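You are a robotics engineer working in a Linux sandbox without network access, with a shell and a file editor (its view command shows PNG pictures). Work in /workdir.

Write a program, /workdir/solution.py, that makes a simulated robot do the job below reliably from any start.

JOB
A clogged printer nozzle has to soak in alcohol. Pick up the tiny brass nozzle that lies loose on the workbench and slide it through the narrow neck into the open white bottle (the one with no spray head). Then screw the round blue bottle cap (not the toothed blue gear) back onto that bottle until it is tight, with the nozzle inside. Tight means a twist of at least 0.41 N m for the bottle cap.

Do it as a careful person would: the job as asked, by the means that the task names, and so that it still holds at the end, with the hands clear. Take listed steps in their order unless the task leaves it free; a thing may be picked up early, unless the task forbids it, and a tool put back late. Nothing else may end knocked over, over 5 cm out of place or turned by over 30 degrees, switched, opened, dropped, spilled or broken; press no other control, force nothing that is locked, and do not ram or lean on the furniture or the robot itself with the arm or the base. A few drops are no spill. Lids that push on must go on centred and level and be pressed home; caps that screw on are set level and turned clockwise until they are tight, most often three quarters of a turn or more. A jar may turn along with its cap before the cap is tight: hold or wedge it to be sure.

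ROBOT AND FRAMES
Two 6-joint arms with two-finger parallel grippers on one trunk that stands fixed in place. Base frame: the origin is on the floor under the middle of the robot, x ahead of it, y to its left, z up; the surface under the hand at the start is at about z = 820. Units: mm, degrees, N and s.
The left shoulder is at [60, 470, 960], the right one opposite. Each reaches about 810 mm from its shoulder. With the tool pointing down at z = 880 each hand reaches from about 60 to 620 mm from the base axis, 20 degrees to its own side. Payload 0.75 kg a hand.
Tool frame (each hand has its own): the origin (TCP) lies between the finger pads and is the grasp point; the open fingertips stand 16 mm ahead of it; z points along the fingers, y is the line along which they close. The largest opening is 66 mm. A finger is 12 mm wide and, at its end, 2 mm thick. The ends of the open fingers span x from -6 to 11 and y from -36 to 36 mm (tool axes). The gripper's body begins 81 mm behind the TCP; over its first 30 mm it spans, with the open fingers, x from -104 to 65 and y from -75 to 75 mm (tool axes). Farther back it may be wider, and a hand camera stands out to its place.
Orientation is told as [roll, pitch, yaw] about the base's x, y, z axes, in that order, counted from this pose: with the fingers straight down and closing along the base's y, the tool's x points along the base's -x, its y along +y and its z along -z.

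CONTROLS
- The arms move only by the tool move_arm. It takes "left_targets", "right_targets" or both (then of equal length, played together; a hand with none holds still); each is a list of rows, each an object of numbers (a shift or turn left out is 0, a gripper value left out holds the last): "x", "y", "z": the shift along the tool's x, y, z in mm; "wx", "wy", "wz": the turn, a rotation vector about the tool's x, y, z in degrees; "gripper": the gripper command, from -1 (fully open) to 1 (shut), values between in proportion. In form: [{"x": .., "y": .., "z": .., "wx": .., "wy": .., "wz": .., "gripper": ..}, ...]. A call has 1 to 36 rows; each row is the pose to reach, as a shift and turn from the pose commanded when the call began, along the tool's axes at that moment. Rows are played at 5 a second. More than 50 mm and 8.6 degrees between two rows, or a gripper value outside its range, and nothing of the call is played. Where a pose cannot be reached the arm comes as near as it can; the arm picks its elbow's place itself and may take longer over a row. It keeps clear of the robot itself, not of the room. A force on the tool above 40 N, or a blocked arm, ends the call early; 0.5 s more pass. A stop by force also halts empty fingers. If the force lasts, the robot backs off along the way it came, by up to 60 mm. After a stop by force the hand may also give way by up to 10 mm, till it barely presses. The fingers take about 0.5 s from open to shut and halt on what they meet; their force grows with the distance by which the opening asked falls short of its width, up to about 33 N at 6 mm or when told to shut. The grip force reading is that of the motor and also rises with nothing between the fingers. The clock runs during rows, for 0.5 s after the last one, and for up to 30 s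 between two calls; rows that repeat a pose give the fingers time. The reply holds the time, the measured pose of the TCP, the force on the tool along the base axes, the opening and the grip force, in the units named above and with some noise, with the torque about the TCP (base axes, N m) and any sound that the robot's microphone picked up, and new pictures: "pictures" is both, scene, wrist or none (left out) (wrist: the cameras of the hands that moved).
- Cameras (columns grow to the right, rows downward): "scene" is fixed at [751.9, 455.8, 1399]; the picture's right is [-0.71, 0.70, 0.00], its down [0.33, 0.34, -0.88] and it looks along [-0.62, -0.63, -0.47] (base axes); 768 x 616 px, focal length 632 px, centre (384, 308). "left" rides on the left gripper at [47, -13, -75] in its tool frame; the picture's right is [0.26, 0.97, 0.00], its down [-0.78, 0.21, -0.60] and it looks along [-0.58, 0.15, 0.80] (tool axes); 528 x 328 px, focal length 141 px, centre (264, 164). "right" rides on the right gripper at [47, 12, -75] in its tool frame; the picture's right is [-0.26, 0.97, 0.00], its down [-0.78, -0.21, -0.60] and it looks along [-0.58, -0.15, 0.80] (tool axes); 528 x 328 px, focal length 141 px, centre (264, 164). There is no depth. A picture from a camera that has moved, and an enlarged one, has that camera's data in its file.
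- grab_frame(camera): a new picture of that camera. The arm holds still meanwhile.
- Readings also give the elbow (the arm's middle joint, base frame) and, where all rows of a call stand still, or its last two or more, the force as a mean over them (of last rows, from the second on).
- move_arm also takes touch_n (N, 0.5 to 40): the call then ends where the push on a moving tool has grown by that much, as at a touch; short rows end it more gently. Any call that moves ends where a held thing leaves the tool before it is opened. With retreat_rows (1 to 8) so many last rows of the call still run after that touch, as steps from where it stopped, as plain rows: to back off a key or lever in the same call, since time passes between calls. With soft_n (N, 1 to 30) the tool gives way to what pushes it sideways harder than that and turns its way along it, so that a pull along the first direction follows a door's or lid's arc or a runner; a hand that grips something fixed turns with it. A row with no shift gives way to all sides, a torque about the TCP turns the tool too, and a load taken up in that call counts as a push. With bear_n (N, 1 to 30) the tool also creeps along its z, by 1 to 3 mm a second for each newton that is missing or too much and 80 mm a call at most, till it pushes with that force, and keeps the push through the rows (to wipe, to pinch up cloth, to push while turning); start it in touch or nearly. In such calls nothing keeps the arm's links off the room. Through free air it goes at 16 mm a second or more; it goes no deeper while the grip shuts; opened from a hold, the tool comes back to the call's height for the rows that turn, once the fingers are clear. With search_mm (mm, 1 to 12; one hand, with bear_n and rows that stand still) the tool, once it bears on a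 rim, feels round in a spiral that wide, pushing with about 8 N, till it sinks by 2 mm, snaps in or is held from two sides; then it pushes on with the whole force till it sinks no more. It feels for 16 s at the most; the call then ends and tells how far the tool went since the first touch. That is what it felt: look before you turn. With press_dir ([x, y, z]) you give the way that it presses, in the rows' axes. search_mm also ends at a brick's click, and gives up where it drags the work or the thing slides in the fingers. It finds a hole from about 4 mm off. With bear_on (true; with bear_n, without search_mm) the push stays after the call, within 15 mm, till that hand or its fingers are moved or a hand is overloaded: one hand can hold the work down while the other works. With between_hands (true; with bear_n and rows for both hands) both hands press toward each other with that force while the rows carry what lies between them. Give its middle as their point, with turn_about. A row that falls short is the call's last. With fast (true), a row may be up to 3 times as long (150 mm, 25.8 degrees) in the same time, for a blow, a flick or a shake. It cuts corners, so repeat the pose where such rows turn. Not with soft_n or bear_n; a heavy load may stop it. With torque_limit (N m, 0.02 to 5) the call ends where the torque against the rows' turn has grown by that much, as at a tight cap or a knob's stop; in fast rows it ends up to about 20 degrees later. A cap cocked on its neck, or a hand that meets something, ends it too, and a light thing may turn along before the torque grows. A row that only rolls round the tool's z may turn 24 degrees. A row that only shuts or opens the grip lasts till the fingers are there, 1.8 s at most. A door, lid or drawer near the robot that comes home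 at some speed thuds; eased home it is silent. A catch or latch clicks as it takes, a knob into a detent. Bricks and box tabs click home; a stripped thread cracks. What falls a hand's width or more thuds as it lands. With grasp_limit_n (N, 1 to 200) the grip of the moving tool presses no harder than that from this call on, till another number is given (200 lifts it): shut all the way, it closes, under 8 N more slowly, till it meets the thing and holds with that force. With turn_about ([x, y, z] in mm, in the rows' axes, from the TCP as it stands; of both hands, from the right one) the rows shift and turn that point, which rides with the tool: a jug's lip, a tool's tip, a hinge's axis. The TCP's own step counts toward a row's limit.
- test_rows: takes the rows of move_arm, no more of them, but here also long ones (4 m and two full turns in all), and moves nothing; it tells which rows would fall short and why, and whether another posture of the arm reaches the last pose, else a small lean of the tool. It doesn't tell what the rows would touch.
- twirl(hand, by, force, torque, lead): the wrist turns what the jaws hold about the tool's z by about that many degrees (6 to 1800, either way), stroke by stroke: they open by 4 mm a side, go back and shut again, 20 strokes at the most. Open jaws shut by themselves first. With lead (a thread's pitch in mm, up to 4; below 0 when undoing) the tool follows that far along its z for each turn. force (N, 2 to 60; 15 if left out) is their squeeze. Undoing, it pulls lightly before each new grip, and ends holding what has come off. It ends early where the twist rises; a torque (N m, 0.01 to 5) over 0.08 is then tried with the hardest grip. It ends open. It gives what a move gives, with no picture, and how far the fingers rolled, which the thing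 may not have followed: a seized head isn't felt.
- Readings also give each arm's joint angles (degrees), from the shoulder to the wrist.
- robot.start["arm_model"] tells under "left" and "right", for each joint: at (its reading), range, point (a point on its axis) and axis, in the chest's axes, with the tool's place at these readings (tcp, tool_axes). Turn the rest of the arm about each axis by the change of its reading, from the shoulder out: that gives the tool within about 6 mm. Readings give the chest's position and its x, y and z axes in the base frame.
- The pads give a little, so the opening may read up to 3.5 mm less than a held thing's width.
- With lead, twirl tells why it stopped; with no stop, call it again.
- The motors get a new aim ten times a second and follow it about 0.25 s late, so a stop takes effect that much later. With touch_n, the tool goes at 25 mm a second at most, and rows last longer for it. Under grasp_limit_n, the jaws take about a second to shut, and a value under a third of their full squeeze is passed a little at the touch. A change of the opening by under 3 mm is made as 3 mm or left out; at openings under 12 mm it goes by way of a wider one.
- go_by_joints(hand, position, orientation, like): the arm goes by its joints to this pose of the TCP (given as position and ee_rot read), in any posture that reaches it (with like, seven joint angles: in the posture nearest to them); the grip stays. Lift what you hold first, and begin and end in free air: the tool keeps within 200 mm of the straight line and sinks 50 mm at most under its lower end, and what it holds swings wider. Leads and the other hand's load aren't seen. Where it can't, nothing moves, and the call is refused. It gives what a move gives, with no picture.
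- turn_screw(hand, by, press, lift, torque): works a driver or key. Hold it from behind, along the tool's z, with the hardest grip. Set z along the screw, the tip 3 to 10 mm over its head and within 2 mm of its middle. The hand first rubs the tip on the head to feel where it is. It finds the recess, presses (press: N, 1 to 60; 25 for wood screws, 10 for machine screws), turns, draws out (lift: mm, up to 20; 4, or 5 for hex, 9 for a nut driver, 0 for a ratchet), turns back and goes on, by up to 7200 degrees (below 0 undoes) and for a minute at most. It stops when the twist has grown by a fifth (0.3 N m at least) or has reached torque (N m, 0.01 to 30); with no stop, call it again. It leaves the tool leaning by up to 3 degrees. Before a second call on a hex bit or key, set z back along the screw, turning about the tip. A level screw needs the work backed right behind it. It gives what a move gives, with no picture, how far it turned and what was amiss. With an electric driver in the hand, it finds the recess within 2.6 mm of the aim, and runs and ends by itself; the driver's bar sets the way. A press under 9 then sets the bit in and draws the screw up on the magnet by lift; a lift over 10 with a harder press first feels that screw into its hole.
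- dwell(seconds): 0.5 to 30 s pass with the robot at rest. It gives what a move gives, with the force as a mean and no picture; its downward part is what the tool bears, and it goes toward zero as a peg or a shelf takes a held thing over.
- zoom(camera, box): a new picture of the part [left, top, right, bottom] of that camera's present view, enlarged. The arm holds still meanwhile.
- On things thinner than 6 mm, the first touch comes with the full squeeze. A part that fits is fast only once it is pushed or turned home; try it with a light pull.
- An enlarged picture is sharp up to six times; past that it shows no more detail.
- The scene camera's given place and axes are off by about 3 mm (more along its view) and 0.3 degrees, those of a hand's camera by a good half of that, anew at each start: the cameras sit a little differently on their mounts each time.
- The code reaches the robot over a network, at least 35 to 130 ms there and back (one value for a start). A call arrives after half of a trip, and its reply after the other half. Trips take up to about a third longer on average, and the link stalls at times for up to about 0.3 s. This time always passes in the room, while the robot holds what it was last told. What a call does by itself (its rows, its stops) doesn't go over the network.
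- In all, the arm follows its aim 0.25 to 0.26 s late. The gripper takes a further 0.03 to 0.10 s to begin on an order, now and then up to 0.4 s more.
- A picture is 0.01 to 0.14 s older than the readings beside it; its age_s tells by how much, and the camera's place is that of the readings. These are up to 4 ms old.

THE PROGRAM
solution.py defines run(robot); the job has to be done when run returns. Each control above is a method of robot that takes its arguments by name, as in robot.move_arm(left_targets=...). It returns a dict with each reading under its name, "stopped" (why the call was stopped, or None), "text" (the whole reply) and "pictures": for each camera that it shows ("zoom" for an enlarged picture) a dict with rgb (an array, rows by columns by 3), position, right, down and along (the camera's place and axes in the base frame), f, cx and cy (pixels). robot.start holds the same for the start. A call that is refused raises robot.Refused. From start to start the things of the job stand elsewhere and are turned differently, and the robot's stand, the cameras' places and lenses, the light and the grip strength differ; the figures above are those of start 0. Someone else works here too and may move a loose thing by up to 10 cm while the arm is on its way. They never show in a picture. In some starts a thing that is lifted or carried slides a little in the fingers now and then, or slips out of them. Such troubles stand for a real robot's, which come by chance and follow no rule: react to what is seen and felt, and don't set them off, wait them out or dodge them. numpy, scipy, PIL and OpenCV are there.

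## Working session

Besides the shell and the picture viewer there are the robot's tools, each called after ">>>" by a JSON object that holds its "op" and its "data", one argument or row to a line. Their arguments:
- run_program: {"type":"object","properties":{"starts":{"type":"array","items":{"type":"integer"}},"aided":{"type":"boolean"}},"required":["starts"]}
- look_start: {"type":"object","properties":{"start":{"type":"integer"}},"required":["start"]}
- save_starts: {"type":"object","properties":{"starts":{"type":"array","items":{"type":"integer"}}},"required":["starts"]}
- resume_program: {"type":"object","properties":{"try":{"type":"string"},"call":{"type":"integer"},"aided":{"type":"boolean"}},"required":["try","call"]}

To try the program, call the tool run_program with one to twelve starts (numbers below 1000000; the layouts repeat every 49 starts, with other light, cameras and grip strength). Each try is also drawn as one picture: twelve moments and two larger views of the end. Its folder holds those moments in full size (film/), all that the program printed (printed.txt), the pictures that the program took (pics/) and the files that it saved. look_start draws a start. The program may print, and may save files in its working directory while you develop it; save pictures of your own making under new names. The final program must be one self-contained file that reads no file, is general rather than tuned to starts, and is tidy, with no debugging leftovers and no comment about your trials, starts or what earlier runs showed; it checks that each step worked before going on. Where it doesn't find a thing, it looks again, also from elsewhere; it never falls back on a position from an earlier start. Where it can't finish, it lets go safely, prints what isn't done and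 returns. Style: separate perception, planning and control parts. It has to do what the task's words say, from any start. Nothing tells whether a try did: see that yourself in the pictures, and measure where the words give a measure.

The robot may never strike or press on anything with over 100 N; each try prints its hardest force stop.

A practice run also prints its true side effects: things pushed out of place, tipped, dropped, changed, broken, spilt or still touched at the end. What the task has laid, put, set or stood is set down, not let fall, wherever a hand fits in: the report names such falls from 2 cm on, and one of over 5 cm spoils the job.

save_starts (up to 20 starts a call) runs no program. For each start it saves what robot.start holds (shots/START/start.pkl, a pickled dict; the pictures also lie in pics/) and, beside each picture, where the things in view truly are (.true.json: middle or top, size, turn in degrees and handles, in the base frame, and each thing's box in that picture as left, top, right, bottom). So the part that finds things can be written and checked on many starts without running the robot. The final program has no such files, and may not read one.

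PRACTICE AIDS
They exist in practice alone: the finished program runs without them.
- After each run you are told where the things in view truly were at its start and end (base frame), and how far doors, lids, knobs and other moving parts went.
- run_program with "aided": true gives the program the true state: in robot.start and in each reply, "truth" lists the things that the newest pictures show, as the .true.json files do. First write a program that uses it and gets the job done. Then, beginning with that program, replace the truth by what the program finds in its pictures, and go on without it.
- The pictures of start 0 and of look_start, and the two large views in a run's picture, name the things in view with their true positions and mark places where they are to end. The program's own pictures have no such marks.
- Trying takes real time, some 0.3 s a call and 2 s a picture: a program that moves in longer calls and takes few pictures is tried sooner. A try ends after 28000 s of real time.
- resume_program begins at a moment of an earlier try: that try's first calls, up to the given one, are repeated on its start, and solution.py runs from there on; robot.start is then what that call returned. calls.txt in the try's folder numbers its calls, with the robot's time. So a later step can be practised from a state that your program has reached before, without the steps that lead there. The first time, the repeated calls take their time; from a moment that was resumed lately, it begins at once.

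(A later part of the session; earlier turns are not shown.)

```bash
cd /workdir/dev && cat src/2_planning.py src/3_control.py
```

```text
# ======================================================================================
# Planning
# ======================================================================================

JOINTS = [0, 1, 3, 4, 5, 6]
FINGERS_DOWN = np.diag([-1.0, 1.0, -1.0])
WRIST_TO_TOOL = np.array([[0.0, 0.0, 1.0], [0.0, 1.0, 0.0], [-1.0, 0.0, 0.0]])
TRAVEL_Z = BENCH_Z + 215.0


def aim(azimuth, tilt, roll=0.0):
    """Tool axes with the fingers leaning from straight down toward an azimuth."""
    return turn([0, 0, azimuth]) @ turn([0, -tilt, 0]) @ FINGERS_DOWN @ turn([0, 0, roll])


class Kinematics:
    """Closed-form model of an arm: a turret, two links in an upright plane, and a round wrist."""

    def __init__(self, start, side):
        model, chest = start["arm_model"][side], np.array(start["chest position"])
        readings, points = np.array(model["at"])[JOINTS], np.array(model["point"])[JOINTS] + chest
        self.limits = np.array(model["range"])[JOINTS]
        self.sense = np.sign(model["axis"][0][2])
        self.shoulder, upper_arm = points[1], points[2] - points[1]
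        self.upper, self.fore = length(upper_arm), length(points[4] - points[2])
        self.hand = length(model["tcp"] + chest - points[4])
        outward = turn([0, 0, self.sense * readings[0]])[:, 0]
        self.crank = np.degrees(np.arctan2(upper_arm @ outward, upper_arm[2])) - readings[1]

    def azimuth(self, point):
        return azimuth_of(point - self.shoulder)

    def stretch(self, tool):
        """How far the wrist is from the shoulder, as a share of the most it can be."""
        return length(tool.point([0, 0, -self.hand]) - self.shoulder) / (self.upper + self.fore)

    def forward(self, joints):
        turret = turn([0, 0, self.sense * joints[0]])
        forearm = turret @ turn([0, joints[1] + joints[2] - 90, 0])
        elbow = self.shoulder + turret @ turn([0, joints[1] + self.crank, 0]) @ UP * self.upper
        rotation = (forearm @ turn([self.sense * joints[3], 0, 0]) @ turn([0, joints[4], 0])
                    @ turn([self.sense * joints[5], 0, 0]) @ WRIST_TO_TOOL)
        return Tool(elbow + forearm[:, 0] * self.fore + rotation[:, 2] * self.hand, rotation)

    def inverse(self, tool):
        """The joint angles for a pose, with the forearm rolled least; beyond reach, those nearest."""
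        wrist = tool.point([0, 0, -self.hand])
        azimuth, span = self.azimuth(wrist), min(length(wrist - self.shoulder), self.upper + self.fore - 1e-3)
        rise = 90 - angle_between(wrist - self.shoulder, UP)
        at_shoulder, at_wrist = (np.degrees(np.arccos(np.clip((a * a + span * span - b * b) / (2 * a * span), -1, 1)))
                                 for a, b in ((self.upper, self.fore), (self.fore, self.upper)))
        shoulder, pitch = 90 - rise - at_shoulder - self.crank, at_wrist - rise
        bent = (turn([0, 0, azimuth]) @ turn([0, pitch, 0])).T @ tool.rotation @ WRIST_TO_TOOL.T
        forearm_roll = (np.degrees(np.arctan2(bent[1, 0], -bent[2, 0])) + 90) % 180 - 90
        rest = turn([-forearm_roll, 0, 0]) @ bent
        bend, roll = np.degrees([np.arctan2(-rest[2, 0], rest[0, 0]), np.arctan2(-rest[1, 2], rest[1, 1])])
        return np.array([self.sense * azimuth, shoulder, pitch + 90 - shoulder,
                         self.sense * forearm_roll, bend, self.sense * roll])

    def strain(self, tool):
        """How awkward a pose is: near full stretch, a straight wrist or a joint's end. Inf if unusable."""
        joints, stretch = self.inverse(tool), self.stretch(tool)
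        slack = min((joints - self.limits[:, 0]).min(), (self.limits[:, 1] - joints).min())
        if stretch > 0.985 or slack < 5 or abs(joints[4]) < 12 or abs(joints[3]) > 72:
            return np.inf
        return (max(stretch - 0.9, 0) / 0.05) ** 2 + (max(28 - abs(joints[4]), 0) / 10) ** 2 + (joints[3] / 60) ** 2

    def raised(self, tool):
        """The pose above this one where the whole hand clears the bottles, drawn in to stay in reach."""
        tool = tool.shifted(UP * max(TRAVEL_Z - tool.point(hand_points(FULL_OPENING))[:, 2].min(), 0))
        for _ in range(60):
            if self.stretch(tool) < 0.97:
                break
            tool = tool.shifted(5 * unit(level(self.shoulder - tool.point([0, 0, -self.hand]))))
        return tool


def box_points(low, high):
    sides = [np.linspace(a, b, int((b - a) / 15) + 2) for a, b in zip(low, high)]
    return np.stack(np.meshgrid(*sides), -1).reshape(-1, 3)


HAND_BODY = np.vstack([box_points((-30, -75, -111), (30, 75, -70)), box_points((30, -30, -111), (68, 30, -62)),
                       box_points((-106, -35, -160), (-30, 35, -81)), box_points((-42, -42, -260), (42, 42, -111))])


def finger_points(opening):
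    shares = np.linspace(0, 1.5, 25)[:, None, None]
    fingers = [np.split(finger_corners(opening, side), 2) for side in (-1, 1)]
    return np.vstack([(tip + shares * (root - tip)).reshape(-1, 3) for tip, root in fingers])


def hand_points(opening):
    return np.vstack([finger_points(opening), HAND_BODY])


def crowding(tool, opening, bottle):
    """How close the hand comes to the bottle, or its body to the bench: 0 with room, inf without."""
    points = tool.point(hand_points(opening)) - bottle.foot
    beside = np.hypot(points[:, 0], points[:, 1]) - np.interp(points[:, 2], *BOTTLE_PROFILE.T)
    gap = min(np.hypot(np.maximum(beside, 0), np.maximum(points[:, 2] - BOTTLE_HEIGHT, 0)).min(),
              tool.point(HAND_BODY)[:, 2].min() - BENCH_Z - 20)
    return np.inf if gap < 15 else (max(35 - gap, 0) / 10) ** 2


def cheapest(options):
    """The (cost, choice) with the least cost."""
    return min(options, key=lambda option: option[0], default=(np.inf, None))


# Where in the hand each thing is held, and how wide the fingers stand on the way to it.
NOZZLE_GRIP, NOZZLE_OPENING = np.array([2.0, 0.0, 9.0]), 32.0
CAP_GRIP, CAP_OPENING = np.array([1.0, 0.0, 11.0]), 50.0
BOTTLE_GRIP, BOTTLE_GRIP_HEIGHT = np.array([0.0, 0.0, -6.0]), 110.0
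CROWDED = 4.0


def kept_above(tool, opening, z):
    """The same pose, raised if need be so that the fingertips stay above a height."""
    return tool.shifted(UP * max(z - tool.point(finger_points(opening))[:, 2].min(), 0))


def nozzle_grasp(nozzle, rotation):
    """A standing nozzle is pinched by its head, a lying one with the fingertips down on the bench."""
    if nozzle.upright:
        return Tool.placing(NOZZLE_GRIP, nozzle.at(16.0), rotation)
    across = swing(rotation[:, 1], rotation[:, 1] - level(nozzle.axis) * (rotation[:, 1] @ nozzle.axis))
    tool = Tool.placing(np.array([2.0, 0.0, 14.0]), nozzle.at(12.0), across @ rotation)
    return kept_above(tool, NOZZLE_OPENING, nozzle.at(12.0)[2] - 3.5)


def nozzle_drop(bottle, held, rotation):
    """The pose that holds the nozzle's lower part in the mouth, with the fingers just off the rim."""
    lower = held.at(6.0) if (rotation @ held.axis)[2] > 0 else held.at(15.0)
    tool = Tool.placing(lower, bottle.at(BOTTLE_HEIGHT - 6), rotation)
    return kept_above(tool, NOZZLE_OPENING, bottle.at(BOTTLE_HEIGHT)[2] + 2.5)


def cap_grasp(cap, rotation):
    """From straight above, the tool takes on the cap's axis; a leaning hand keeps its lean."""
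    if angle_between(rotation[:, 2], -UP) < 8:
        rotation = swing(rotation[:, 2], -cap.axis) @ rotation
    return kept_above(Tool.placing(CAP_GRIP, cap.at(CAP_HEIGHT / 2), rotation), CAP_OPENING, cap.foot[2] + 2.5)


def cap_over_neck(bottle, held, rotation):
    """The pose that sets the held cap level on the rim."""
    upright = swing(rotation @ unit(held.axis - UP), bottle.axis) @ rotation
    return Tool.placing(held.foot, bottle.at(BOTTLE_HEIGHT), upright)


def bottle_grasp(bottle, azimuth):
    """The fingers lie nearly level on both sides of the body."""
    return Tool.placing(BOTTLE_GRIP, bottle.at(BOTTLE_GRIP_HEIGHT), bottle.frame @ aim(azimuth, 85))


def viewing_height(rotation):
    """How far above a grasp the hand can be while its camera, which looks inward, still takes in the thing."""
    return 45 / max(-rotation[2, 0], 0.45)


def approach_cost(kinematics, tool, opening, bottle, tried):
    """The cost of coming straight down to a pose. One that is like a pose tried before costs more."""
    strain = max(kinematics.strain(tool), kinematics.strain(tool.shifted(50 * UP)))
    if not np.isfinite(strain):
        return strain
    repeats = sum(all(length(part) < 25 for part in tool.step_to(other)) for other in tried)
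    return strain + (kinematics.inverse(tool)[5] / 120) ** 2 + crowding(tool, opening, bottle) + repeats


def drop_postures(kinematics, bottle):
    """The (strain, rotation) of each way in which an arm can reach over the bottle's mouth."""
    rotations = [aim(kinematics.azimuth(bottle.foot) + bearing, tilt)
                 for bearing, tilt in product(range(-45, 46, 15), range(10, 91, 10))]
    tools = [Tool.placing(NOZZLE_GRIP, bottle.at(BOTTLE_HEIGHT + 10), rotation) for rotation in rotations]
    postures = [(max(kinematics.strain(tool.shifted(rise * UP)) for rise in (0, 20, 40)), tool.rotation) for tool in tools]
    return [posture for posture in postures if np.isfinite(posture[0])]


def plan_drop(postures, held_axis):
    """The (cost, rotation) of the easiest posture that holds the nozzle about upright."""
    leans = [np.degrees(np.arccos(min(abs((rotation @ held_axis)[2]), 1))) for _, rotation in postures]
    return cheapest((strain + (lean / 25) ** 2, rotation)
                    for (strain, rotation), lean in zip(postures, leans) if lean < 52)


def plan_nozzle_grasp(kinematics, nozzle, bottle, tried):
    """The (cost, rotation) of an arm's best way to take the nozzle, with the drop in mind."""
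    if nozzle.upright:
        angles = product(kinematics.azimuth(nozzle.foot) + np.arange(-120, 121, 15), (10, 20, 30, 40))
    else:
        angles = product(azimuth_of(nozzle.axis) + np.array([0, 180]), (-30, -20, -10, 0, 10, 20, 30))
    postures, options = drop_postures(kinematics, bottle), []
    for azimuth, tilt in angles:
        tool = nozzle_grasp(nozzle, aim(azimuth, tilt))
        cost = approach_cost(kinematics, tool, NOZZLE_OPENING, bottle, tried) + (tilt / 60) ** 2
        if np.isfinite(cost):
            options.append((cost + plan_drop(postures, nozzle.axis @ tool.rotation)[0], tool.rotation))
    return cheapest(options)


def plan_cap_grasp(kinematics, cap, bottle, tried):
    """The (cost, rotation) of the best way to take the cap: from straight above, if need be with a leaning hand."""
    options = []
    for bearing, tilt in product(range(-135, 136, 15), (0, 15, 30)):
        tool = cap_grasp(cap, aim(kinematics.azimuth(cap.foot) + bearing, tilt))
        cost = approach_cost(kinematics, tool, CAP_OPENING, bottle, tried) + (1.5 + tilt / 30 if tilt else 0)
        options.append((cost, tool.rotation))
    return cheapest(options)


def plan_seating(kinematics, bottle, held):
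    """The (cost, rotation) for setting the cap on: with the wrist wound back, or leaning toward its own shoulder."""
    options, outward = [], unit(level(bottle.foot - kinematics.shoulder))
    for roll in range(-150, 151, 30):
        rotation = aim(kinematics.azimuth(bottle.foot), 0, roll)
        tool = cap_over_neck(bottle, held, rotation)
        strain = max(kinematics.strain(tool.shifted(gap * UP)) for gap in (-10, 35))
        options.append((strain + roll / 200 - 8 * tool.rotation[:, 2] @ outward, rotation))
    return cheapest(options)


def distances_to_lane(points, start, end):
    shares = np.clip((points - start) @ (end - start) / max(length(end - start) ** 2, 1), 0, 1)
    return np.linalg.norm(level(points - start - shares[..., None] * (end - start)), axis=-1)


def plan_bottle_place(holder, bottle, clutter, drawback):
    """The (cost, place) of a bare place near by, with a bare way to it, that suits the holding arm and a purpose."""
    def cluttered(start, end, radius):
        return (distances_to_lane(clutter, start, end) < radius).sum() * MAP_SPACING ** 2 / 150

    options = []
    for foot in [bottle.foot, *grid_on_bench(MAP_AREA + [[70], [-70]], 15.0)]:
        cost = drawback(foot) if length(foot - bottle.foot) < 400 else np.inf
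        if np.isfinite(cost):
            cost += holder.strain(bottle_grasp(Pose(foot, UP), holder.azimuth(foot))) + length(foot - bottle.foot) / 60
            options.append((cost + cluttered(foot, foot, 60) / 2 + cluttered(bottle.foot, foot, 42), foot))
    return cheapest(options)


def plan_capping_place(holder, turner, bottle, clutter):
    """A place where the turning arm can stand straight above the bottle."""
    return plan_bottle_place(holder, bottle, clutter, lambda foot: turner.strain(
        Tool(foot + (BOTTLE_HEIGHT + 45) * UP, aim(turner.azimuth(foot), 0))))


def plan_place_aside(holder, bottle, thing, clutter):
    """A place that leaves room for a hand around a thing, and is reached without coming nearer to it."""
    def drawback(foot):
        away = (foot - bottle.foot) @ level(bottle.foot - thing.foot) >= 0
        return 0.0 if away and length(level(foot - thing.foot)) > 150 else np.inf

    return plan_bottle_place(holder, bottle, clutter, drawback)


def high_pose(kinematics, inward, reach, z):
    """A pose at some angle inward of straight ahead of the shoulder, with the fingers down."""
    azimuth = -inward * np.sign(kinematics.shoulder[1])
    return Tool(level(kinematics.shoulder) + turn([0, 0, azimuth]) @ [reach, 0, z], aim(azimuth, 5))


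def rest_pose(kinematics, scene):
    """A pose to wait in that leaves the scene camera a free view of the bench."""
    zone = np.vstack([grid_on_bench(np.array([[270.0, -280.0], [540.0, 300.0]]), 20.0) + height * UP
                      for height in (0, BOTTLE_HEIGHT)])
    pixels = scene.project(zone)
    columns, rows = pixels[scene.inside(pixels)].astype(int).T

    def hidden_share(tool):
        points = tool.point(hand_points(FULL_OPENING))
        in_front = points[(points - scene.eye) @ scene.axes[2] > 30]
        return max(scene.cover(in_front)[rows, columns].mean(), 0.04) if len(in_front) else 0.04

    return min((high_pose(kinematics, inward, reach, TRAVEL_Z + 90) for inward, reach in ((18, 290), (55, 220))),
               key=hidden_share)


def lookouts(kinematics):
    """Poses from which a hand's camera covers its side of the bench."""
    return [high_pose(kinematics, inward, reach, TRAVEL_Z + 40) for inward, reach in ((35, 380), (52, 450), (18, 400))]


# ======================================================================================
# Control
# ======================================================================================

class Link:
    """The robot, its latest readings, and how many thuds it has heard."""

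    def __init__(self, robot):
        self.robot, self.readings, self.thuds = robot, robot.start, 0

    def call(self, control, **arguments):
        try:
            reply = getattr(self.robot, control)(**arguments)
        except self.robot.Refused as refusal:
            raise StepFailed(f"{control} was refused: {refusal}") from refusal
        if "left_position" in reply:
            self.readings = reply
        self.thuds += reply["text"].count("thud")
        return reply


class Arm:
    """Moves one soft arm precisely.

    Each joint comes to rest short of its aim by its friction (PLAY) and by a sag that depends on
    posture and load. Aims are given with both added, and the sag is learnt from each free move.
    """
    PLAY = np.array([0.2, 1.0, 0.38, 0.3, 0.3, 0.3])
    DEADBAND = np.array([0.04, 0.04, 0.06, 0.12, 0.12, 0.2])

    def __init__(self, link, side):
        self.link, self.side = link, side
        self.kinematics = Kinematics(link.readings, side)
        self.waiting = rest_pose(self.kinematics, Picture(link.readings["pictures"]["scene"]))
        self.commanded = self.tool
        self.sag = np.array([0.0, -0.6, -0.15, 0.0, 0.0, 0.0])

    def reading(self, name):
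        return np.array(self.link.readings[f"{self.side}_{name}"], float)

    @property
    def tool(self):
        rotation = Rotation.from_euler("xyz", self.reading("ee_rot"), degrees=True).as_matrix()
        return Tool(self.reading("position"), rotation @ FINGERS_DOWN)

    @property
    def joints(self):
        return self.kinematics.inverse(self.tool)

    @property
    def width(self):
        return float(self.reading("width"))

    def send(self, rows, **options):
        """Play rows; gives the reason if they were stopped."""
        reply = self.link.call("move_arm", **{f"{self.side}_targets": rows}, **options)
        if reply["stopped"]:
            self.commanded = self.tool
        return reply["stopped"]

    def command(self, aims, **options):
        """Command a chain of poses; gives the reason if they were stopped."""
        chain = []
        for goal in aims:
            chain += straight_line((chain or [self.commanded])[-1], goal, 45.0, 8.0)
        for first in range(0, len(chain), 20):
            steps = [np.concatenate(self.commanded.step_to(goal)) for goal in chain[first:first + 20]]
            self.commanded = chain[first + len(steps) - 1]
            rows = [dict(zip(("x", "y", "z", "wx", "wy", "wz"), step.tolist())) for step in steps]
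            stopped = self.send(rows, **options)
            if stopped:
                return stopped
        return None

    def follow(self, path, learn=True, last_sag=None):
        """Go through these joint angles. Nothing is learnt from a move that may touch something."""
        start, last_sag = self.joints, self.sag if last_sag is None else last_sag
        steps = np.diff([start, *path], axis=0)
        headings = np.sign(steps) * (np.abs(steps).sum(axis=0) > self.DEADBAND)
        sags, self.sag = np.linspace(self.sag, last_sag, len(path) + 1), last_sag
        aims = np.array([start, *path]) + sags + self.PLAY * np.vstack([headings[0], headings])
        stopped = self.command([self.kinematics.forward(joints) for joints in (*aims, aims[-1])])
        if stopped:
            raise StepFailed(f"the {self.side} arm was stopped: {stopped}")
        if learn:
            gains = np.where(np.abs(path[-1] - start) > 3, 0.8, 0.5) * np.abs(headings[-1])
            self.sag = self.sag + gains * np.clip(path[-1] - self.joints, -2, 2)

    def path_to(self, goal, pace):
        if self.kinematics.stretch(goal) > 0.995:
            raise StepFailed(f"the {self.side} arm cannot reach that far")
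        return [self.kinematics.inverse(tool) for tool in straight_line(self.tool, goal, pace, 6.0)]

    def move(self, goal, pace=20.0, tolerance=0.8, tries=4):
        """Go straight to a pose at so many mm a row, and correct what is left."""
        for _ in range(tries):
            self.follow(self.path_to(goal, pace))
            shift, rotation = self.tool.step_to(goal)
            if length(shift) < tolerance and length(rotation) < max(0.7, tolerance / 2):
                break

    def press(self, goal, pace=3.0, last_sag=None):
        """Aim once for a pose that may lie beyond a contact; with last_sag, a load is handed over on the way."""
        self.follow(self.path_to(goal, pace), False, last_sag)

    def relax(self):
        """Stop pushing: aim every joint at where it stands."""
        self.follow([self.joints], False)

    def swing_to(self, goal):
        """Go to a pose by the joints; both ends must be high up."""
        start, end = self.joints, self.kinematics.inverse(goal)
        if start[4] * end[4] > 0:
            rows = int(max(length(goal.position - self.tool.position) / 30, np.abs(end - start).max() / 6)) + 1
            self.follow(np.linspace(start, end, rows + 1)[1:])
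            return
        orientation = Rotation.from_matrix(goal.rotation @ FINGERS_DOWN).as_euler("xyz", degrees=True)
        reply = self.link.call("go_by_joints", hand=self.side, position=goal.position.tolist(),
                               orientation=orientation.tolist(), like=np.insert(end, 2, 0).tolist())
        self.commanded = self.tool if reply["stopped"] else goal
        if reply["stopped"]:
            raise StepFailed(f"the {self.side} arm was stopped: {reply['stopped']}")

    def rise(self):
        above = self.kinematics.raised(self.tool)
        if length(above.position - self.tool.position) > 8:
            self.move(above, tries=1)

    def hover(self, goal):
        """Go up and across, to well above a pose."""
        self.rise()
        self.swing_to(self.kinematics.raised(goal))

    def descend(self, goal):
        self.move(goal, tolerance=2.0, tries=3)

    def travel(self, goal):
        self.hover(goal)
        self.descend(goal)

    def rest(self):
        """Go out of the way of the other arm and of the cameras' view."""
        if length(self.waiting.position - self.tool.position) > 30:
            self.travel(self.waiting)

    def grip(self, opening):
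        """Set the fingers to an opening; 0 shuts them with full force. Gives the width they reach."""
        self.send([{"gripper": 1 - 2 * opening / FULL_OPENING}] * 3)
        return self.width

    def roll(self, angle, sink=0.0, **options):
        """Turn about the tool's z, clockwise seen from behind, while going a little along it."""
        count = int(abs(angle) / (5 if angle > 0 else 20)) + 1
        rows = [{"wz": float(angle * share), "z": float(sink * share)} for share in np.linspace(0, 1, count + 1)[1:]]
        self.commanded = Tool(self.commanded.point([0, 0, sink]), self.commanded.rotation @ turn([0, 0, angle]))
        return self.send(rows + rows[-1:] * 2, **options)

    @property
    def roll_angle(self):
        """How far the last joint is turned clockwise from its middle."""
        return float(self.kinematics.sense * self.joints[5])

    @property
    def twist(self):
        """The torque against a clockwise turn, in N m."""
        return float(-self.reading("moment") @ self.tool.rotation[:, 2])


def straight_line(start, goal, pace, turn_pace):
    """Evenly spaced poses from just after one pose up to another."""
    shift, rotation = start.step_to(goal)
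    count = int(max(length(shift) / pace, length(rotation) / turn_pace)) + 1
    return [Tool(start.point(shift * share), start.rotation @ turn(rotation * share))
            for share in np.linspace(0, 1, count + 1)[1:]]


class Cameras:
    """Takes pictures. A hand's camera is tied to its fingertips, so it sees things in that arm's own terms."""

    def __init__(self, link, arms):
        self.link, self.arms = link, {arm.side: arm for arm in arms}
        self.first = {name: Picture(data) for name, data in link.readings["pictures"].items()}
        self.mounts = {side: (arm.tool.local(self.first[side].eye), self.first[side].axes @ arm.tool.rotation)
                       for side, arm in self.arms.items()}
        self.corrections = {}

    def lens(self, camera):
        first = self.first[camera]
        if camera not in self.arms:
            return first
        tool, (eye, axes) = self.arms[camera].tool, self.mounts[camera]
        eye = tool.point(eye + self.corrections.get(camera, 0.0))
        return Lens(eye, axes @ tool.rotation.T, first.focal, first.centre, first.size)

    def picture(self, camera, box=None):
        """The camera's whole view, or a part of it enlarged."""
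        if box is None:
            data = self.link.call("grab_frame", camera=camera)["pictures"][camera]
        else:
            data = self.link.call("zoom", camera=camera, box=[int(edge) for edge in box])["pictures"]["zoom"]
        picture, arm = Picture(data, self.first[camera].cast, self.lens(camera)), self.arms.get(camera)
        if arm:
            picture.hide_fingers(arm.tool, arm.width, 1.0 if camera in self.corrections else 3.0)
        return picture

    def close_up(self, camera, points):
        """An enlarged picture that takes in these points, as far as the camera sees them."""
        lens = self.lens(camera)
        pixels = np.clip(lens.project(points), 0, lens.size)
        share = np.clip((np.ptp(pixels, axis=0) / lens.size).max(), 1 / 6, 1)
        if share > 0.9:
            return self.picture(camera)
        size = np.round(lens.size * share)
        corner = np.clip(np.round((pixels.min(axis=0) + pixels.max(axis=0) - size) / 2), 0, lens.size - size)
        return self.picture(camera, np.r_[corner, corner + size])

    def tiles(self, camera):
        """Enlarged pictures of the parts of a camera's view that show the bench."""
        lens = self.lens(camera)
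        bench = lens.project(grid_on_bench(WORK_AREA, 20.0))
        size = lens.size // 3
        for corner in product(*(np.linspace(0, whole - part, 4) for whole, part in zip(lens.size, size))):
            corner = np.round(corner)
            if np.all((bench > corner) & (bench < corner + size), axis=1).sum() > 20:
                yield self.picture(camera, np.r_[corner, corner + size])

    def calibrate(self, arm):
        """Find where a hand's camera truly sits; the fingers must be apart, with a light ground behind."""
        if arm.side in self.corrections:
            return
        tips = np.vstack([finger_corners(arm.width, side)[:4] for side in (-1, 1)])
        picture = self.close_up(arm.side, arm.tool.point(np.vstack([tips + [8, 0, 5], tips * [1, 1.6, -0.3] - [8, 0, 0]])))
        offset = camera_offset(picture, arm.tool, arm.width)
        if offset is not None:
            self.corrections[arm.side] = offset @ arm.tool.rotation
```

```bash
cd /workdir/dev && sed -n 220,360p src/1_perception.py
```

```text
    warmer, yellower, brighter = np.moveaxis(outer - inner, -1, 0)
    warmth, yellow, shade = np.moveaxis(inner, -1, 0)
    if kind == BLUE_EDGE:
        return ramp(warmer, 0.08, 0.35) * ramp(warmth, 0.25, 0.0)
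    if kind == CAP_EDGE:
        return np.maximum(edge_likeness(BLUE_EDGE, inner, outer), 0.5 * ramp(np.abs(warmer) + np.abs(brighter), 0.05, 0.2))
    if kind == WHITE_EDGE:
        white = ramp(warmth, 0.45, 0.3) * ramp(warmth, -0.35, -0.2) * ramp(shade, -1.3, -0.9)
        return ramp(np.abs(warmer) + 0.5 * np.abs(brighter), 0.04, 0.16) * white
    if kind == MOUTH_EDGE:
        return ramp(brighter, 0.04, 0.25) * ramp(np.abs(outer[..., 0] - 0.05), 0.35, 0.2) * (1 - blueness(inner))
    if kind == SHADE_EDGE:
        return ramp(-brighter, 0.03, 0.15) * blueness(inner) * ramp(outer[..., 0], 0.0, -0.2)
    if kind == BRASS_EDGE:
        return ramp(-yellower, 0.1, 0.35) * ramp(yellow, 0.35, 0.55)
    return ramp(brighter, 0.15, 0.5) * ramp(shade, -0.6, -0.9)


def likenesses(kinds, inner, outer):
    """Edge likeness for rows of candidates, each row with its own kind of edge."""
    result = np.zeros(inner.shape[:-1])
    for kind in np.unique(kinds):
        result[kinds == kind] = edge_likeness(kind, inner[kinds == kind], outer[kinds == kind])
    return result


def measure_edges(picture, pixels, directions, kinds, reach):
    """Search along each direction for the edge; gives its offset in pixels and a weight."""
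    step = max(0.5, reach / 14)
    gap = int(round(max(1.5 / step, 0.25 * reach / step, 2)))
    offsets = np.arange(-int(reach / step) - gap - 1, int(reach / step) + gap + 2) * step
    colours = sample(picture.blurred(max(0.7, 0.7 * step)), pixels[:, None] + offsets[:, None] * directions[:, None])
    tones = picture.tones(colours)
    slope = np.linalg.norm(colours[:, 2:] - colours[:, :-2], axis=-1)[:, gap - 1:1 - gap]
    likely = likenesses(kinds, tones[:, :-2 * gap], tones[:, 2 * gap:])[:, 1:-1]
    offsets = offsets[gap + 1:-gap - 1]
    left, middle, right = slope[:, :-2], slope[:, 1:-1], slope[:, 2:]
    peaks = (middle >= left) & (middle > right) & (middle > 2.0)
    scores = peaks * likely * np.sqrt(middle) * np.exp(-(offsets / reach) ** 2)
    best = np.arange(len(pixels)), scores.argmax(axis=1)
    curvature = np.minimum(left[best] - 2 * middle[best] + right[best], -1e-6)
    found = offsets[best[1]] + step * np.clip(0.5 * (left[best] - right[best]) / curvature, -1, 1)
    return found, likely[best] * (scores[best] > 0)


def placed_edges(eye, model, pose):
    """A model's edges at a pose: their points, normals and kinds."""
    frame = pose.frame
    edges = model((eye - pose.foot) @ frame)
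    return pose.foot + edges[:, :3] @ frame.T, edges[:, 3:6] @ frame.T, edges[:, 6].astype(int)


def across_picture(picture, points, normals):
    """For each edge, the way across it in the picture, and the pixels it moves per mm."""
    sight = unit(points - picture.eye)
    along = picture.project(points + np.cross(normals, sight)) - picture.project(points)
    moved = picture.project(points + normals) - picture.project(points)
    directions = unit(along[:, ::-1] * [1, -1])
    gains = np.sum(moved * directions, axis=1)
    return directions * np.sign(gains)[:, None], np.abs(gains)


def align_edges(picture, points, normals, kinds, width, levers, belief, drift):
    """One robust least-squares step that moves edges onto those of the picture.

    Levers tell how far each edge moves along its normal per unit of each unknown. Gives the
    change of the unknowns and, for each edge, whether it was found in place.
    """
    directions, gains = across_picture(picture, points, normals)
    found, weights = measure_edges(picture, picture.project(points), directions, kinds, width)
    jacobian = levers * gains[:, None]
    change = np.zeros(levers.shape[1])
    for spread in (0.7 * width, 0.4 * width, 0.25 * width, 0.25 * width):
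        misses = found - jacobian @ change
        rows = np.sqrt(weights) / (1 + (misses / spread) ** 2) / width
        change = np.linalg.lstsq(np.vstack([jacobian * rows[:, None], belief]),
                                 np.r_[found * rows, -belief @ drift], rcond=None)[0]
    return change, (weights > 0.3) & (np.abs(found - jacobian @ change) < 0.5 * width)


def search_widths(reach, scale):
    """Search widths in pixels, narrowing from a reach in mm."""
    finest = max(2.0, 0.6 * scale)
    return np.r_[np.geomspace(max(reach * scale, finest), finest, 8), finest, finest]


def fit_pose(picture, model, guess, pivot, reach, lean=4.0, depth=30.0, height=30.0):
    """Refine a pose until the model's edges lie on those of the picture.

    The search starts reach mm wide. Lean (degrees), depth (along the line of sight) and height
    tell how far the guess may be off, for the point at the pivot height. The result's quality is
    the share of the edges in view that were found in place.
    """
    pose = guess
    belief = np.zeros((8, 6))
    belief[:3, :3], belief[3:6, 3:] = np.eye(3) / 50, np.eye(3) / lean
    belief[6, :3], belief[7, :3] = unit(guess.at(pivot) - picture.eye) / depth, UP / height
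    for width in search_widths(reach, float(picture.scale(guess.at(pivot)))):
        points, normals, kinds = placed_edges(picture.eye, model, pose)
        shown = picture.shows(picture.project(points), 3)
        if shown.sum() < 10:
            return replace(pose, quality=0.0)
        points, normals, kinds = points[shown], normals[shown], kinds[shown]
        levers = np.hstack([normals, np.radians(np.cross(points - pose.at(pivot), normals))])
        drift = np.r_[pose.at(pivot) - guess.at(pivot), turn_of(swing(guess.axis, pose.axis))]
        change, in_place = align_edges(picture, points, normals, kinds, width, levers, belief, drift)
        axis = turn(change[3:]) @ pose.axis
        quality = in_place.sum() / max(len(points), 0.3 * len(shown), 25)
        pose = Pose(pose.at(pivot) + change[:3] - pivot * axis, axis, float(quality))
    return pose


def best_fit(poses):
    return max(poses, key=lambda pose: pose.quality, default=None)


def match_scores(picture, tones, model, pose, shifts, gap):
    """How well the model's edges show at each shift of a pose, 0 to 1."""
    points, normals, kinds = (part[::2] for part in placed_edges(picture.eye, model, pose))
    directions = across_picture(picture, points, normals)[0][:, None]
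    pixels = picture.project(points[:, None] + shifts)
    shown = picture.shows(pixels)
    inner, outer = sample(tones, pixels - gap * directions), sample(tones, pixels + gap * directions)
    matches = likenesses(kinds, inner, outer) * shown
    groups = [kinds == WHITE_EDGE, kinds != WHITE_EDGE]
    shares = [matches[group].sum(axis=0) / np.maximum(shown[group].sum(axis=0), 0.4 * group.sum())
              for group in groups if group.any()]
    return np.prod(np.add(shares, 0.05), axis=0) ** (1 / len(shares)) - 0.05


def peaks_of(places, scores, apart, least):
    """The best-scoring places that lie well apart, best first."""
    scores = scores.copy()
    while len(scores) and scores.max() > least:
        best = places[scores.argmax()]
        scores[np.linalg.norm(places - best, axis=1) < apart] = 0
        yield best


# ---- Fitting the nozzle to the outline of a brass patch ----
```

```bash
cd /workdir/dev && sed -n 1,330p src/4_job.py
```

```text
# ======================================================================================
# The job
# ======================================================================================

TIGHT_TWIST, AIMED_TWIST, LEAST_TURN = 0.41, 0.55, 140.0
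CARRY_LIFT, CARRY_STAGE = 14.0, 28.0
ATTEMPTS = 6


def chosen(plan, complaint):
    """The choice of a (cost, choice) plan that is feasible."""
    if not np.isfinite(plan[0]):
        raise StepFailed(complaint)
    return plan[1]


def home_in(arm, see, pose, goal_for, heights, tolerance):
    """Come down to a goal in stages, looking afresh at each at the thing that sets it. Gives the thing's last pose."""
    def look(within):
        found = see(arm.side, pose, within) or see(arm.side, pose, 12 + 1.4 * within)
        if found is None or abs(found.axis @ pose.axis) < 0.8:
            raise StepFailed(f"what the {arm.side} hand was heading for is not where it was")
        return found

    pose = look(25.0)
    for height in heights:
        arm.move(goal_for(pose).shifted(height * UP), pace=max(height / 2, 4), tolerance=1 + height / 15, tries=2)
        pose = look(4.0)
    for _ in range(4):
        goal = goal_for(pose).shifted(heights[-1] * UP)
        if length(goal.position - arm.tool.position) < tolerance:
            break
        arm.move(goal, pace=3.0, tolerance=0.7 * tolerance, tries=2)
        pose = look(4.0)
    return pose


class Search:
    """Finds the things, and keeps track of where the bottle stands."""

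    def __init__(self, cameras):
        self.cameras = cameras
        self.bottle, self.bottle_models = None, OPEN_BOTTLE
        self.nozzle_axis = UP

    def see_bottle(self, camera, guess, within, lowest=80.0):
        part = np.array([(lowest, BOTTLE_RADIUS), (max(lowest, 130.0), BOTTLE_RADIUS), (BOTTLE_HEIGHT + 4, RING_RADIUS)])
        picture = self.cameras.close_up(camera, hull_of(guess, part, within + 3))
        return fit_bottle(picture, guess, within, self.bottle_models)

    def see_neck(self, camera, guess, within):
        return self.see_bottle(camera, guess, within, lowest=125.0)

    def see_cap(self, camera, guess, within):
        return fit_cap(self.cameras.close_up(camera, hull_of(guess, CAP_PROFILE, within + 5)), guess, within)

    def see_nozzle(self, camera, guess, within):
        """From afar, a standing and a lying nozzle may look alike; the last close look then decides."""
        nozzle = fit_nozzle(self.cameras.close_up(camera, hull_of(guess, NOZZLE_PROFILE, within + 8)), guess, within)
        if nozzle and length(nozzle.foot - self.cameras.lens(camera).eye) < 250:
            self.nozzle_axis = nozzle.axis
        return nozzle

    def glances(self, first="scene"):
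        """Each camera's picture from where it is."""
        for camera in sorted(("scene", "left", "right"), key=lambda camera: camera != first):
            yield camera, self.cameras.picture(camera)

    def views(self, enlarged, first="scene"):
        """Glances first, then ever more thorough looks from other places."""
        yield from self.glances(first)
        if enlarged:
            yield from (("scene", picture) for picture in self.cameras.tiles("scene"))
        for arm in self.cameras.arms.values():
            for lookout in lookouts(arm.kinematics):
                arm.travel(lookout)
                yield arm.side, self.cameras.picture(arm.side)
                if enlarged:
                    yield from ((arm.side, picture) for picture in self.cameras.tiles(arm.side))
            arm.rest()
            yield "scene", self.cameras.picture("scene")

    def first_seen(self, views, guesses, see, profile):
        """A thing's pose on the bench, from the first view whose guess a close-up bears out."""
        for camera, picture in views:
            for guess in guesses(picture)[:3]:
                pose = see(camera, guess, 12.0)
                if pose is not None:
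                    return self.on_bench(camera, pose, profile)
        return None

    def on_bench(self, camera, pose, profile):
        """Rest a pose on the bench, by moving it along the line of sight unless that is too flat.

        A hand's camera points a few degrees off, so its line of sight is first put right by the bottle.
        """
        eye, half = self.cameras.lens(camera).eye, profile[-1, 0] / 2
        sight = pose.at(half) - eye
        if camera != "scene" and profile is not BOTTLE_PROFILE:
            seen = self.see_bottle(camera, self.bottle, 30.0)
            sight = swing(seen.at(60) - eye, self.bottle.at(60) - eye) @ sight if seen else sight
        on_end = abs(pose.axis[2]) > 0.7
        axis = np.sign(pose.axis[2]) * UP if on_end else unit(level(pose.axis))
        z = BENCH_Z + (half if on_end else profile[:, 1].max())
        middle = eye + sight * ((z - eye[2]) / sight[2] if unit(sight)[2] < -0.45 else 1)
        return Pose(level(middle) + z * UP - half * axis, axis)

    def spot_bottle(self):
        """Where the scene camera shows the bottle, if that is about where it was."""
        seen = self.see_bottle("scene", self.bottle, 15.0)
        return seen and self.on_bench("scene", seen, BOTTLE_PROFILE)

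    def glimpse_bottle(self):
        """Whether a hand's camera shows the bottle about where it was; it tells the place less well."""
        return any(self.see_bottle(side, self.bottle, 35.0) for side in self.cameras.arms)

    def find_bottle(self):
        def search(views):
            return self.first_seen(views, lambda picture: bottle_guesses(picture, self.bottle_models),
                                   self.see_bottle, BOTTLE_PROFILE)

        found = self.bottle and (self.spot_bottle() or search(islice(self.glances(), 1))
                                 or self.glimpse_bottle() and self.bottle)
        found = found or search(self.views(False))
        if found is None:
            raise StepFailed("the bottle was not found")
        self.bottle = found

    def confirm_bottle(self):
        """Make sure, before a hand goes down, that the bottle has not been moved."""
        before, seen = self.bottle, self.spot_bottle()
        self.bottle = seen or before
        if length(self.bottle.foot - before.foot) > 12 or not (seen or self.glimpse_bottle()):
            raise StepFailed("the bottle is not where it was")

    def find_cap(self, first="scene"):
        cap = self.first_seen(self.views(False, first), cap_guesses, self.see_cap, CAP_PROFILE)
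        if cap is None:
            raise StepFailed("the cap was not found")
        return cap

    def nozzle_in(self, views):
        def guesses(picture):
            return [Pose(middle - NOZZLE_MIDDLE * self.nozzle_axis, self.nozzle_axis)
                    for middle in nozzle_guesses(picture, BENCH_Z + nozzle_rise(self.nozzle_axis))]

        return self.first_seen(views, guesses, self.see_nozzle, NOZZLE_PROFILE)

    def find_nozzle(self, first="scene"):
        nozzle = self.nozzle_in(self.views(True, first))
        if nozzle is None:
            raise StepFailed("the nozzle was not found")
        return nozzle

    def clutter(self):
        scene, *hands = (picture for _, picture in self.glances())
        return cluttered_points(scene, hands, self.bottle)


class BottleHand:
    """The hand that holds the bottle, and moves it about just clear of the bench."""

    def __init__(self, arm, search):
        self.arm, self.search = arm, search
        self.home = None
        self.around_bottle = False
        self.held = self.stood = self.unloaded_sag = None

    def grasp_for(self, bottle):
        return bottle_grasp(bottle, self.arm.kinematics.azimuth(bottle.foot))

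    def look(self, guess):
        bottle = self.search.see_bottle(self.arm.side, guess, 4.0) or self.search.see_bottle(self.arm.side, guess, 18.0)
        if bottle is None:
            raise StepFailed("the bottle does not show between the fingers")
        return bottle

    def take(self):
        """Come down over the neck with the fingers wide open, and grip the body."""
        arm, above = self.arm, self.grasp_for(self.search.bottle).shifted(80 * UP)
        stand_off = above.shifted(-60 * level(above.rotation[:, 2]))
        arm.grip(FULL_OPENING)
        arm.hover(stand_off)
        self.search.confirm_bottle()
        arm.descend(stand_off)
        self.around_bottle = True
        self.stood = home_in(arm, self.search.see_bottle, self.search.bottle, self.grasp_for, (80, 50, 30), 1.2)
        self.home = self.search.bottle.foot if self.home is None else self.home
        self.grip()

    def grip(self):
        arm, goal = self.arm, self.grasp_for(self.stood)
        arm.press(goal, pace=4.0)
        if abs(arm.tool.position[2] - goal.position[2]) > 8:
            raise StepFailed("the fingers did not get down beside the bottle")
        if not 57 < arm.grip(0) < 65.5:
            raise StepFailed("the fingers did not close on the bottle")
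        self.stood = self.look(self.stood)
        self.held, self.unloaded_sag = arm.tool.held(self.stood), arm.sag

    def standing_at(self, foot):
        """The hand's pose when the bottle in it stands at a place."""
        arm = self.arm
        swung = turn([0, 0, arm.kinematics.azimuth(foot) - arm.kinematics.azimuth(self.stood.foot)])
        rotation = swung @ self.grasp_for(self.stood).rotation
        rotation = swing(rotation @ self.held.axis, swung @ self.stood.axis) @ rotation
        return Tool.placing(self.held.foot, np.append(foot[:2], self.stood.foot[2]), rotation)

    def slid(self):
        """Whether the bottle has slid or swung in the fingers since it was last looked at."""
        if self.arm.width < 50:
            raise StepFailed("the bottle slipped out of the fingers")
        before, self.held = self.held, self.arm.tool.held(self.look(self.arm.tool.holding(self.held)))
        return length(self.held.at(BAND_TOP) - before.at(BAND_TOP)) > 4 or angle_between(self.held.axis, before.axis) > 5

    def carry(self, shift):
        """Lift the bottle and take it along in short stages, for as long as it sits still in the fingers."""
        arm, start = self.arm, self.stood.foot
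        arm.move(arm.tool.shifted(CARRY_LIFT * UP), pace=4.0, tolerance=2.5)
        for share in np.linspace(0, 1, int(length(shift) / CARRY_STAGE) + 2)[1:]:
            if self.slid():
                return
            arm.move(self.standing_at(start + share * shift).shifted(CARRY_LIFT * UP), pace=7.0, tries=1)
        self.slid()

    def set_down(self):
        """Stand the bottle on the bench below, and open the fingers so that it settles flat."""
        arm, held = self.arm, self.held
        if arm.width > 50:
            arm.press(self.standing_at(arm.tool.point(held.foot)).shifted(-1.5 * UP), 2.0, self.unloaded_sag)
        arm.sag, self.held = self.unloaded_sag, None
        arm.relax()
        arm.grip(FULL_OPENING)
        before, self.stood = self.stood, self.look(arm.tool.holding(held))
        self.search.bottle = Pose(self.search.bottle.foot + level(self.stood.at(BAND_TOP) - before.at(BAND_TOP)), UP)

    def move_to(self, place):
        """Bring the held bottle to a place; the fingers end open around it if it had to be moved."""
        for _ in range(ATTEMPTS):
            if length(place - self.search.bottle.foot) < 15:
                return
            if self.held is None:
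                self.grip()
            self.carry(place - self.search.bottle.foot)
            self.set_down()
        raise StepFailed("the bottle keeps sliding in the fingers")

    def leave(self):
        """Let go of the bottle, lift the fingers off it and draw back."""
        arm = self.arm
        if self.held is not None:
            self.set_down()
        if self.around_bottle:
            arm.grip(FULL_OPENING)
            rise = self.search.bottle.foot[2] + BOTTLE_GRIP_HEIGHT + 85 - arm.tool.position[2]
            arm.press(arm.tool.shifted(max(rise, 1) * UP), pace=6.0)
            arm.move(arm.tool.shifted(-60 * level(arm.tool.rotation[:, 2])), tries=1)
            self.around_bottle = False
        arm.rest()

    def make_room(self, thing):
        """Stand the bottle farther from a thing."""
        plan = plan_place_aside(self.arm.kinematics, self.search.bottle, thing, self.search.clutter())
        place = chosen(plan, "there is no room to move the bottle aside")
        self.take()
        self.move_to(place)
        self.leave()
        self.search.find_bottle()

    def put_back(self):
        if self.home is None:
            return
        if not self.around_bottle:
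            self.search.find_bottle()
            if length(self.search.bottle.foot - self.home) < 25:
                return
            self.take()
        self.move_to(self.home)
        self.leave()


class PinchingHand:
    """A hand that picks up a small thing and keeps an eye on it."""
    name = profile = widths = opening = planner = grasp = fit = None

    def __init__(self, arm, search, see):
        self.arm, self.search, self.see = arm, search, see
        self.held = self.rotation = self.picked_at = None
        self.tried = []

    def plan(self, thing):
        return self.planner(self.arm.kinematics, thing, self.search.bottle, self.tried)

    def grasp_for(self, thing):
        return self.grasp(thing, self.rotation)

    @property
    def holding(self):
        return self.held is not None and self.widths[0] < self.arm.width < self.widths[1]

    def approach(self, thing):
        """Bring the hand above a thing. Tells whether it shows there as expected."""
        arm, self.held = self.arm, None
        self.rotation = chosen(self.plan(thing), f"no hand can get at the {self.name}")
        self.tried.append(self.grasp_for(thing))
        arm.grip(self.opening)
        arm.hover(self.grasp_for(thing))
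        self.search.confirm_bottle()
        arm.descend(self.grasp_for(thing).shifted(viewing_height(self.rotation) * UP))
        self.search.cameras.calibrate(arm)
        seen = self.see(arm.side, thing, 25.0)
        return seen is not None and abs(seen.axis @ thing.axis) > 0.8

    def pick(self, thing):
        arm = self.arm
        thing = home_in(arm, self.see, thing, self.grasp_for, (viewing_height(self.rotation) / 2, 22, 8, 0), 1.2)
        held, self.picked_at = arm.tool.held(thing), arm.tool
        self.held = Pose(held.foot * [1, 0, 1], unit(held.axis * [1, 0, 1]))
        arm.grip(0)
        if not self.holding:
            arm.grip(self.opening)
            raise StepFailed(f"the fingers missed the {self.name}")
        arm.move(arm.tool.shifted(25 * UP), pace=8.0, tries=1)
        self.check_hold()

    def check_hold(self, picture=None):
        """Make sure that the thing is still in the hand, and see how it sits."""
        arm = self.arm
        if not self.holding:
            raise StepFailed(f"the {self.name} slipped out of the fingers")
```

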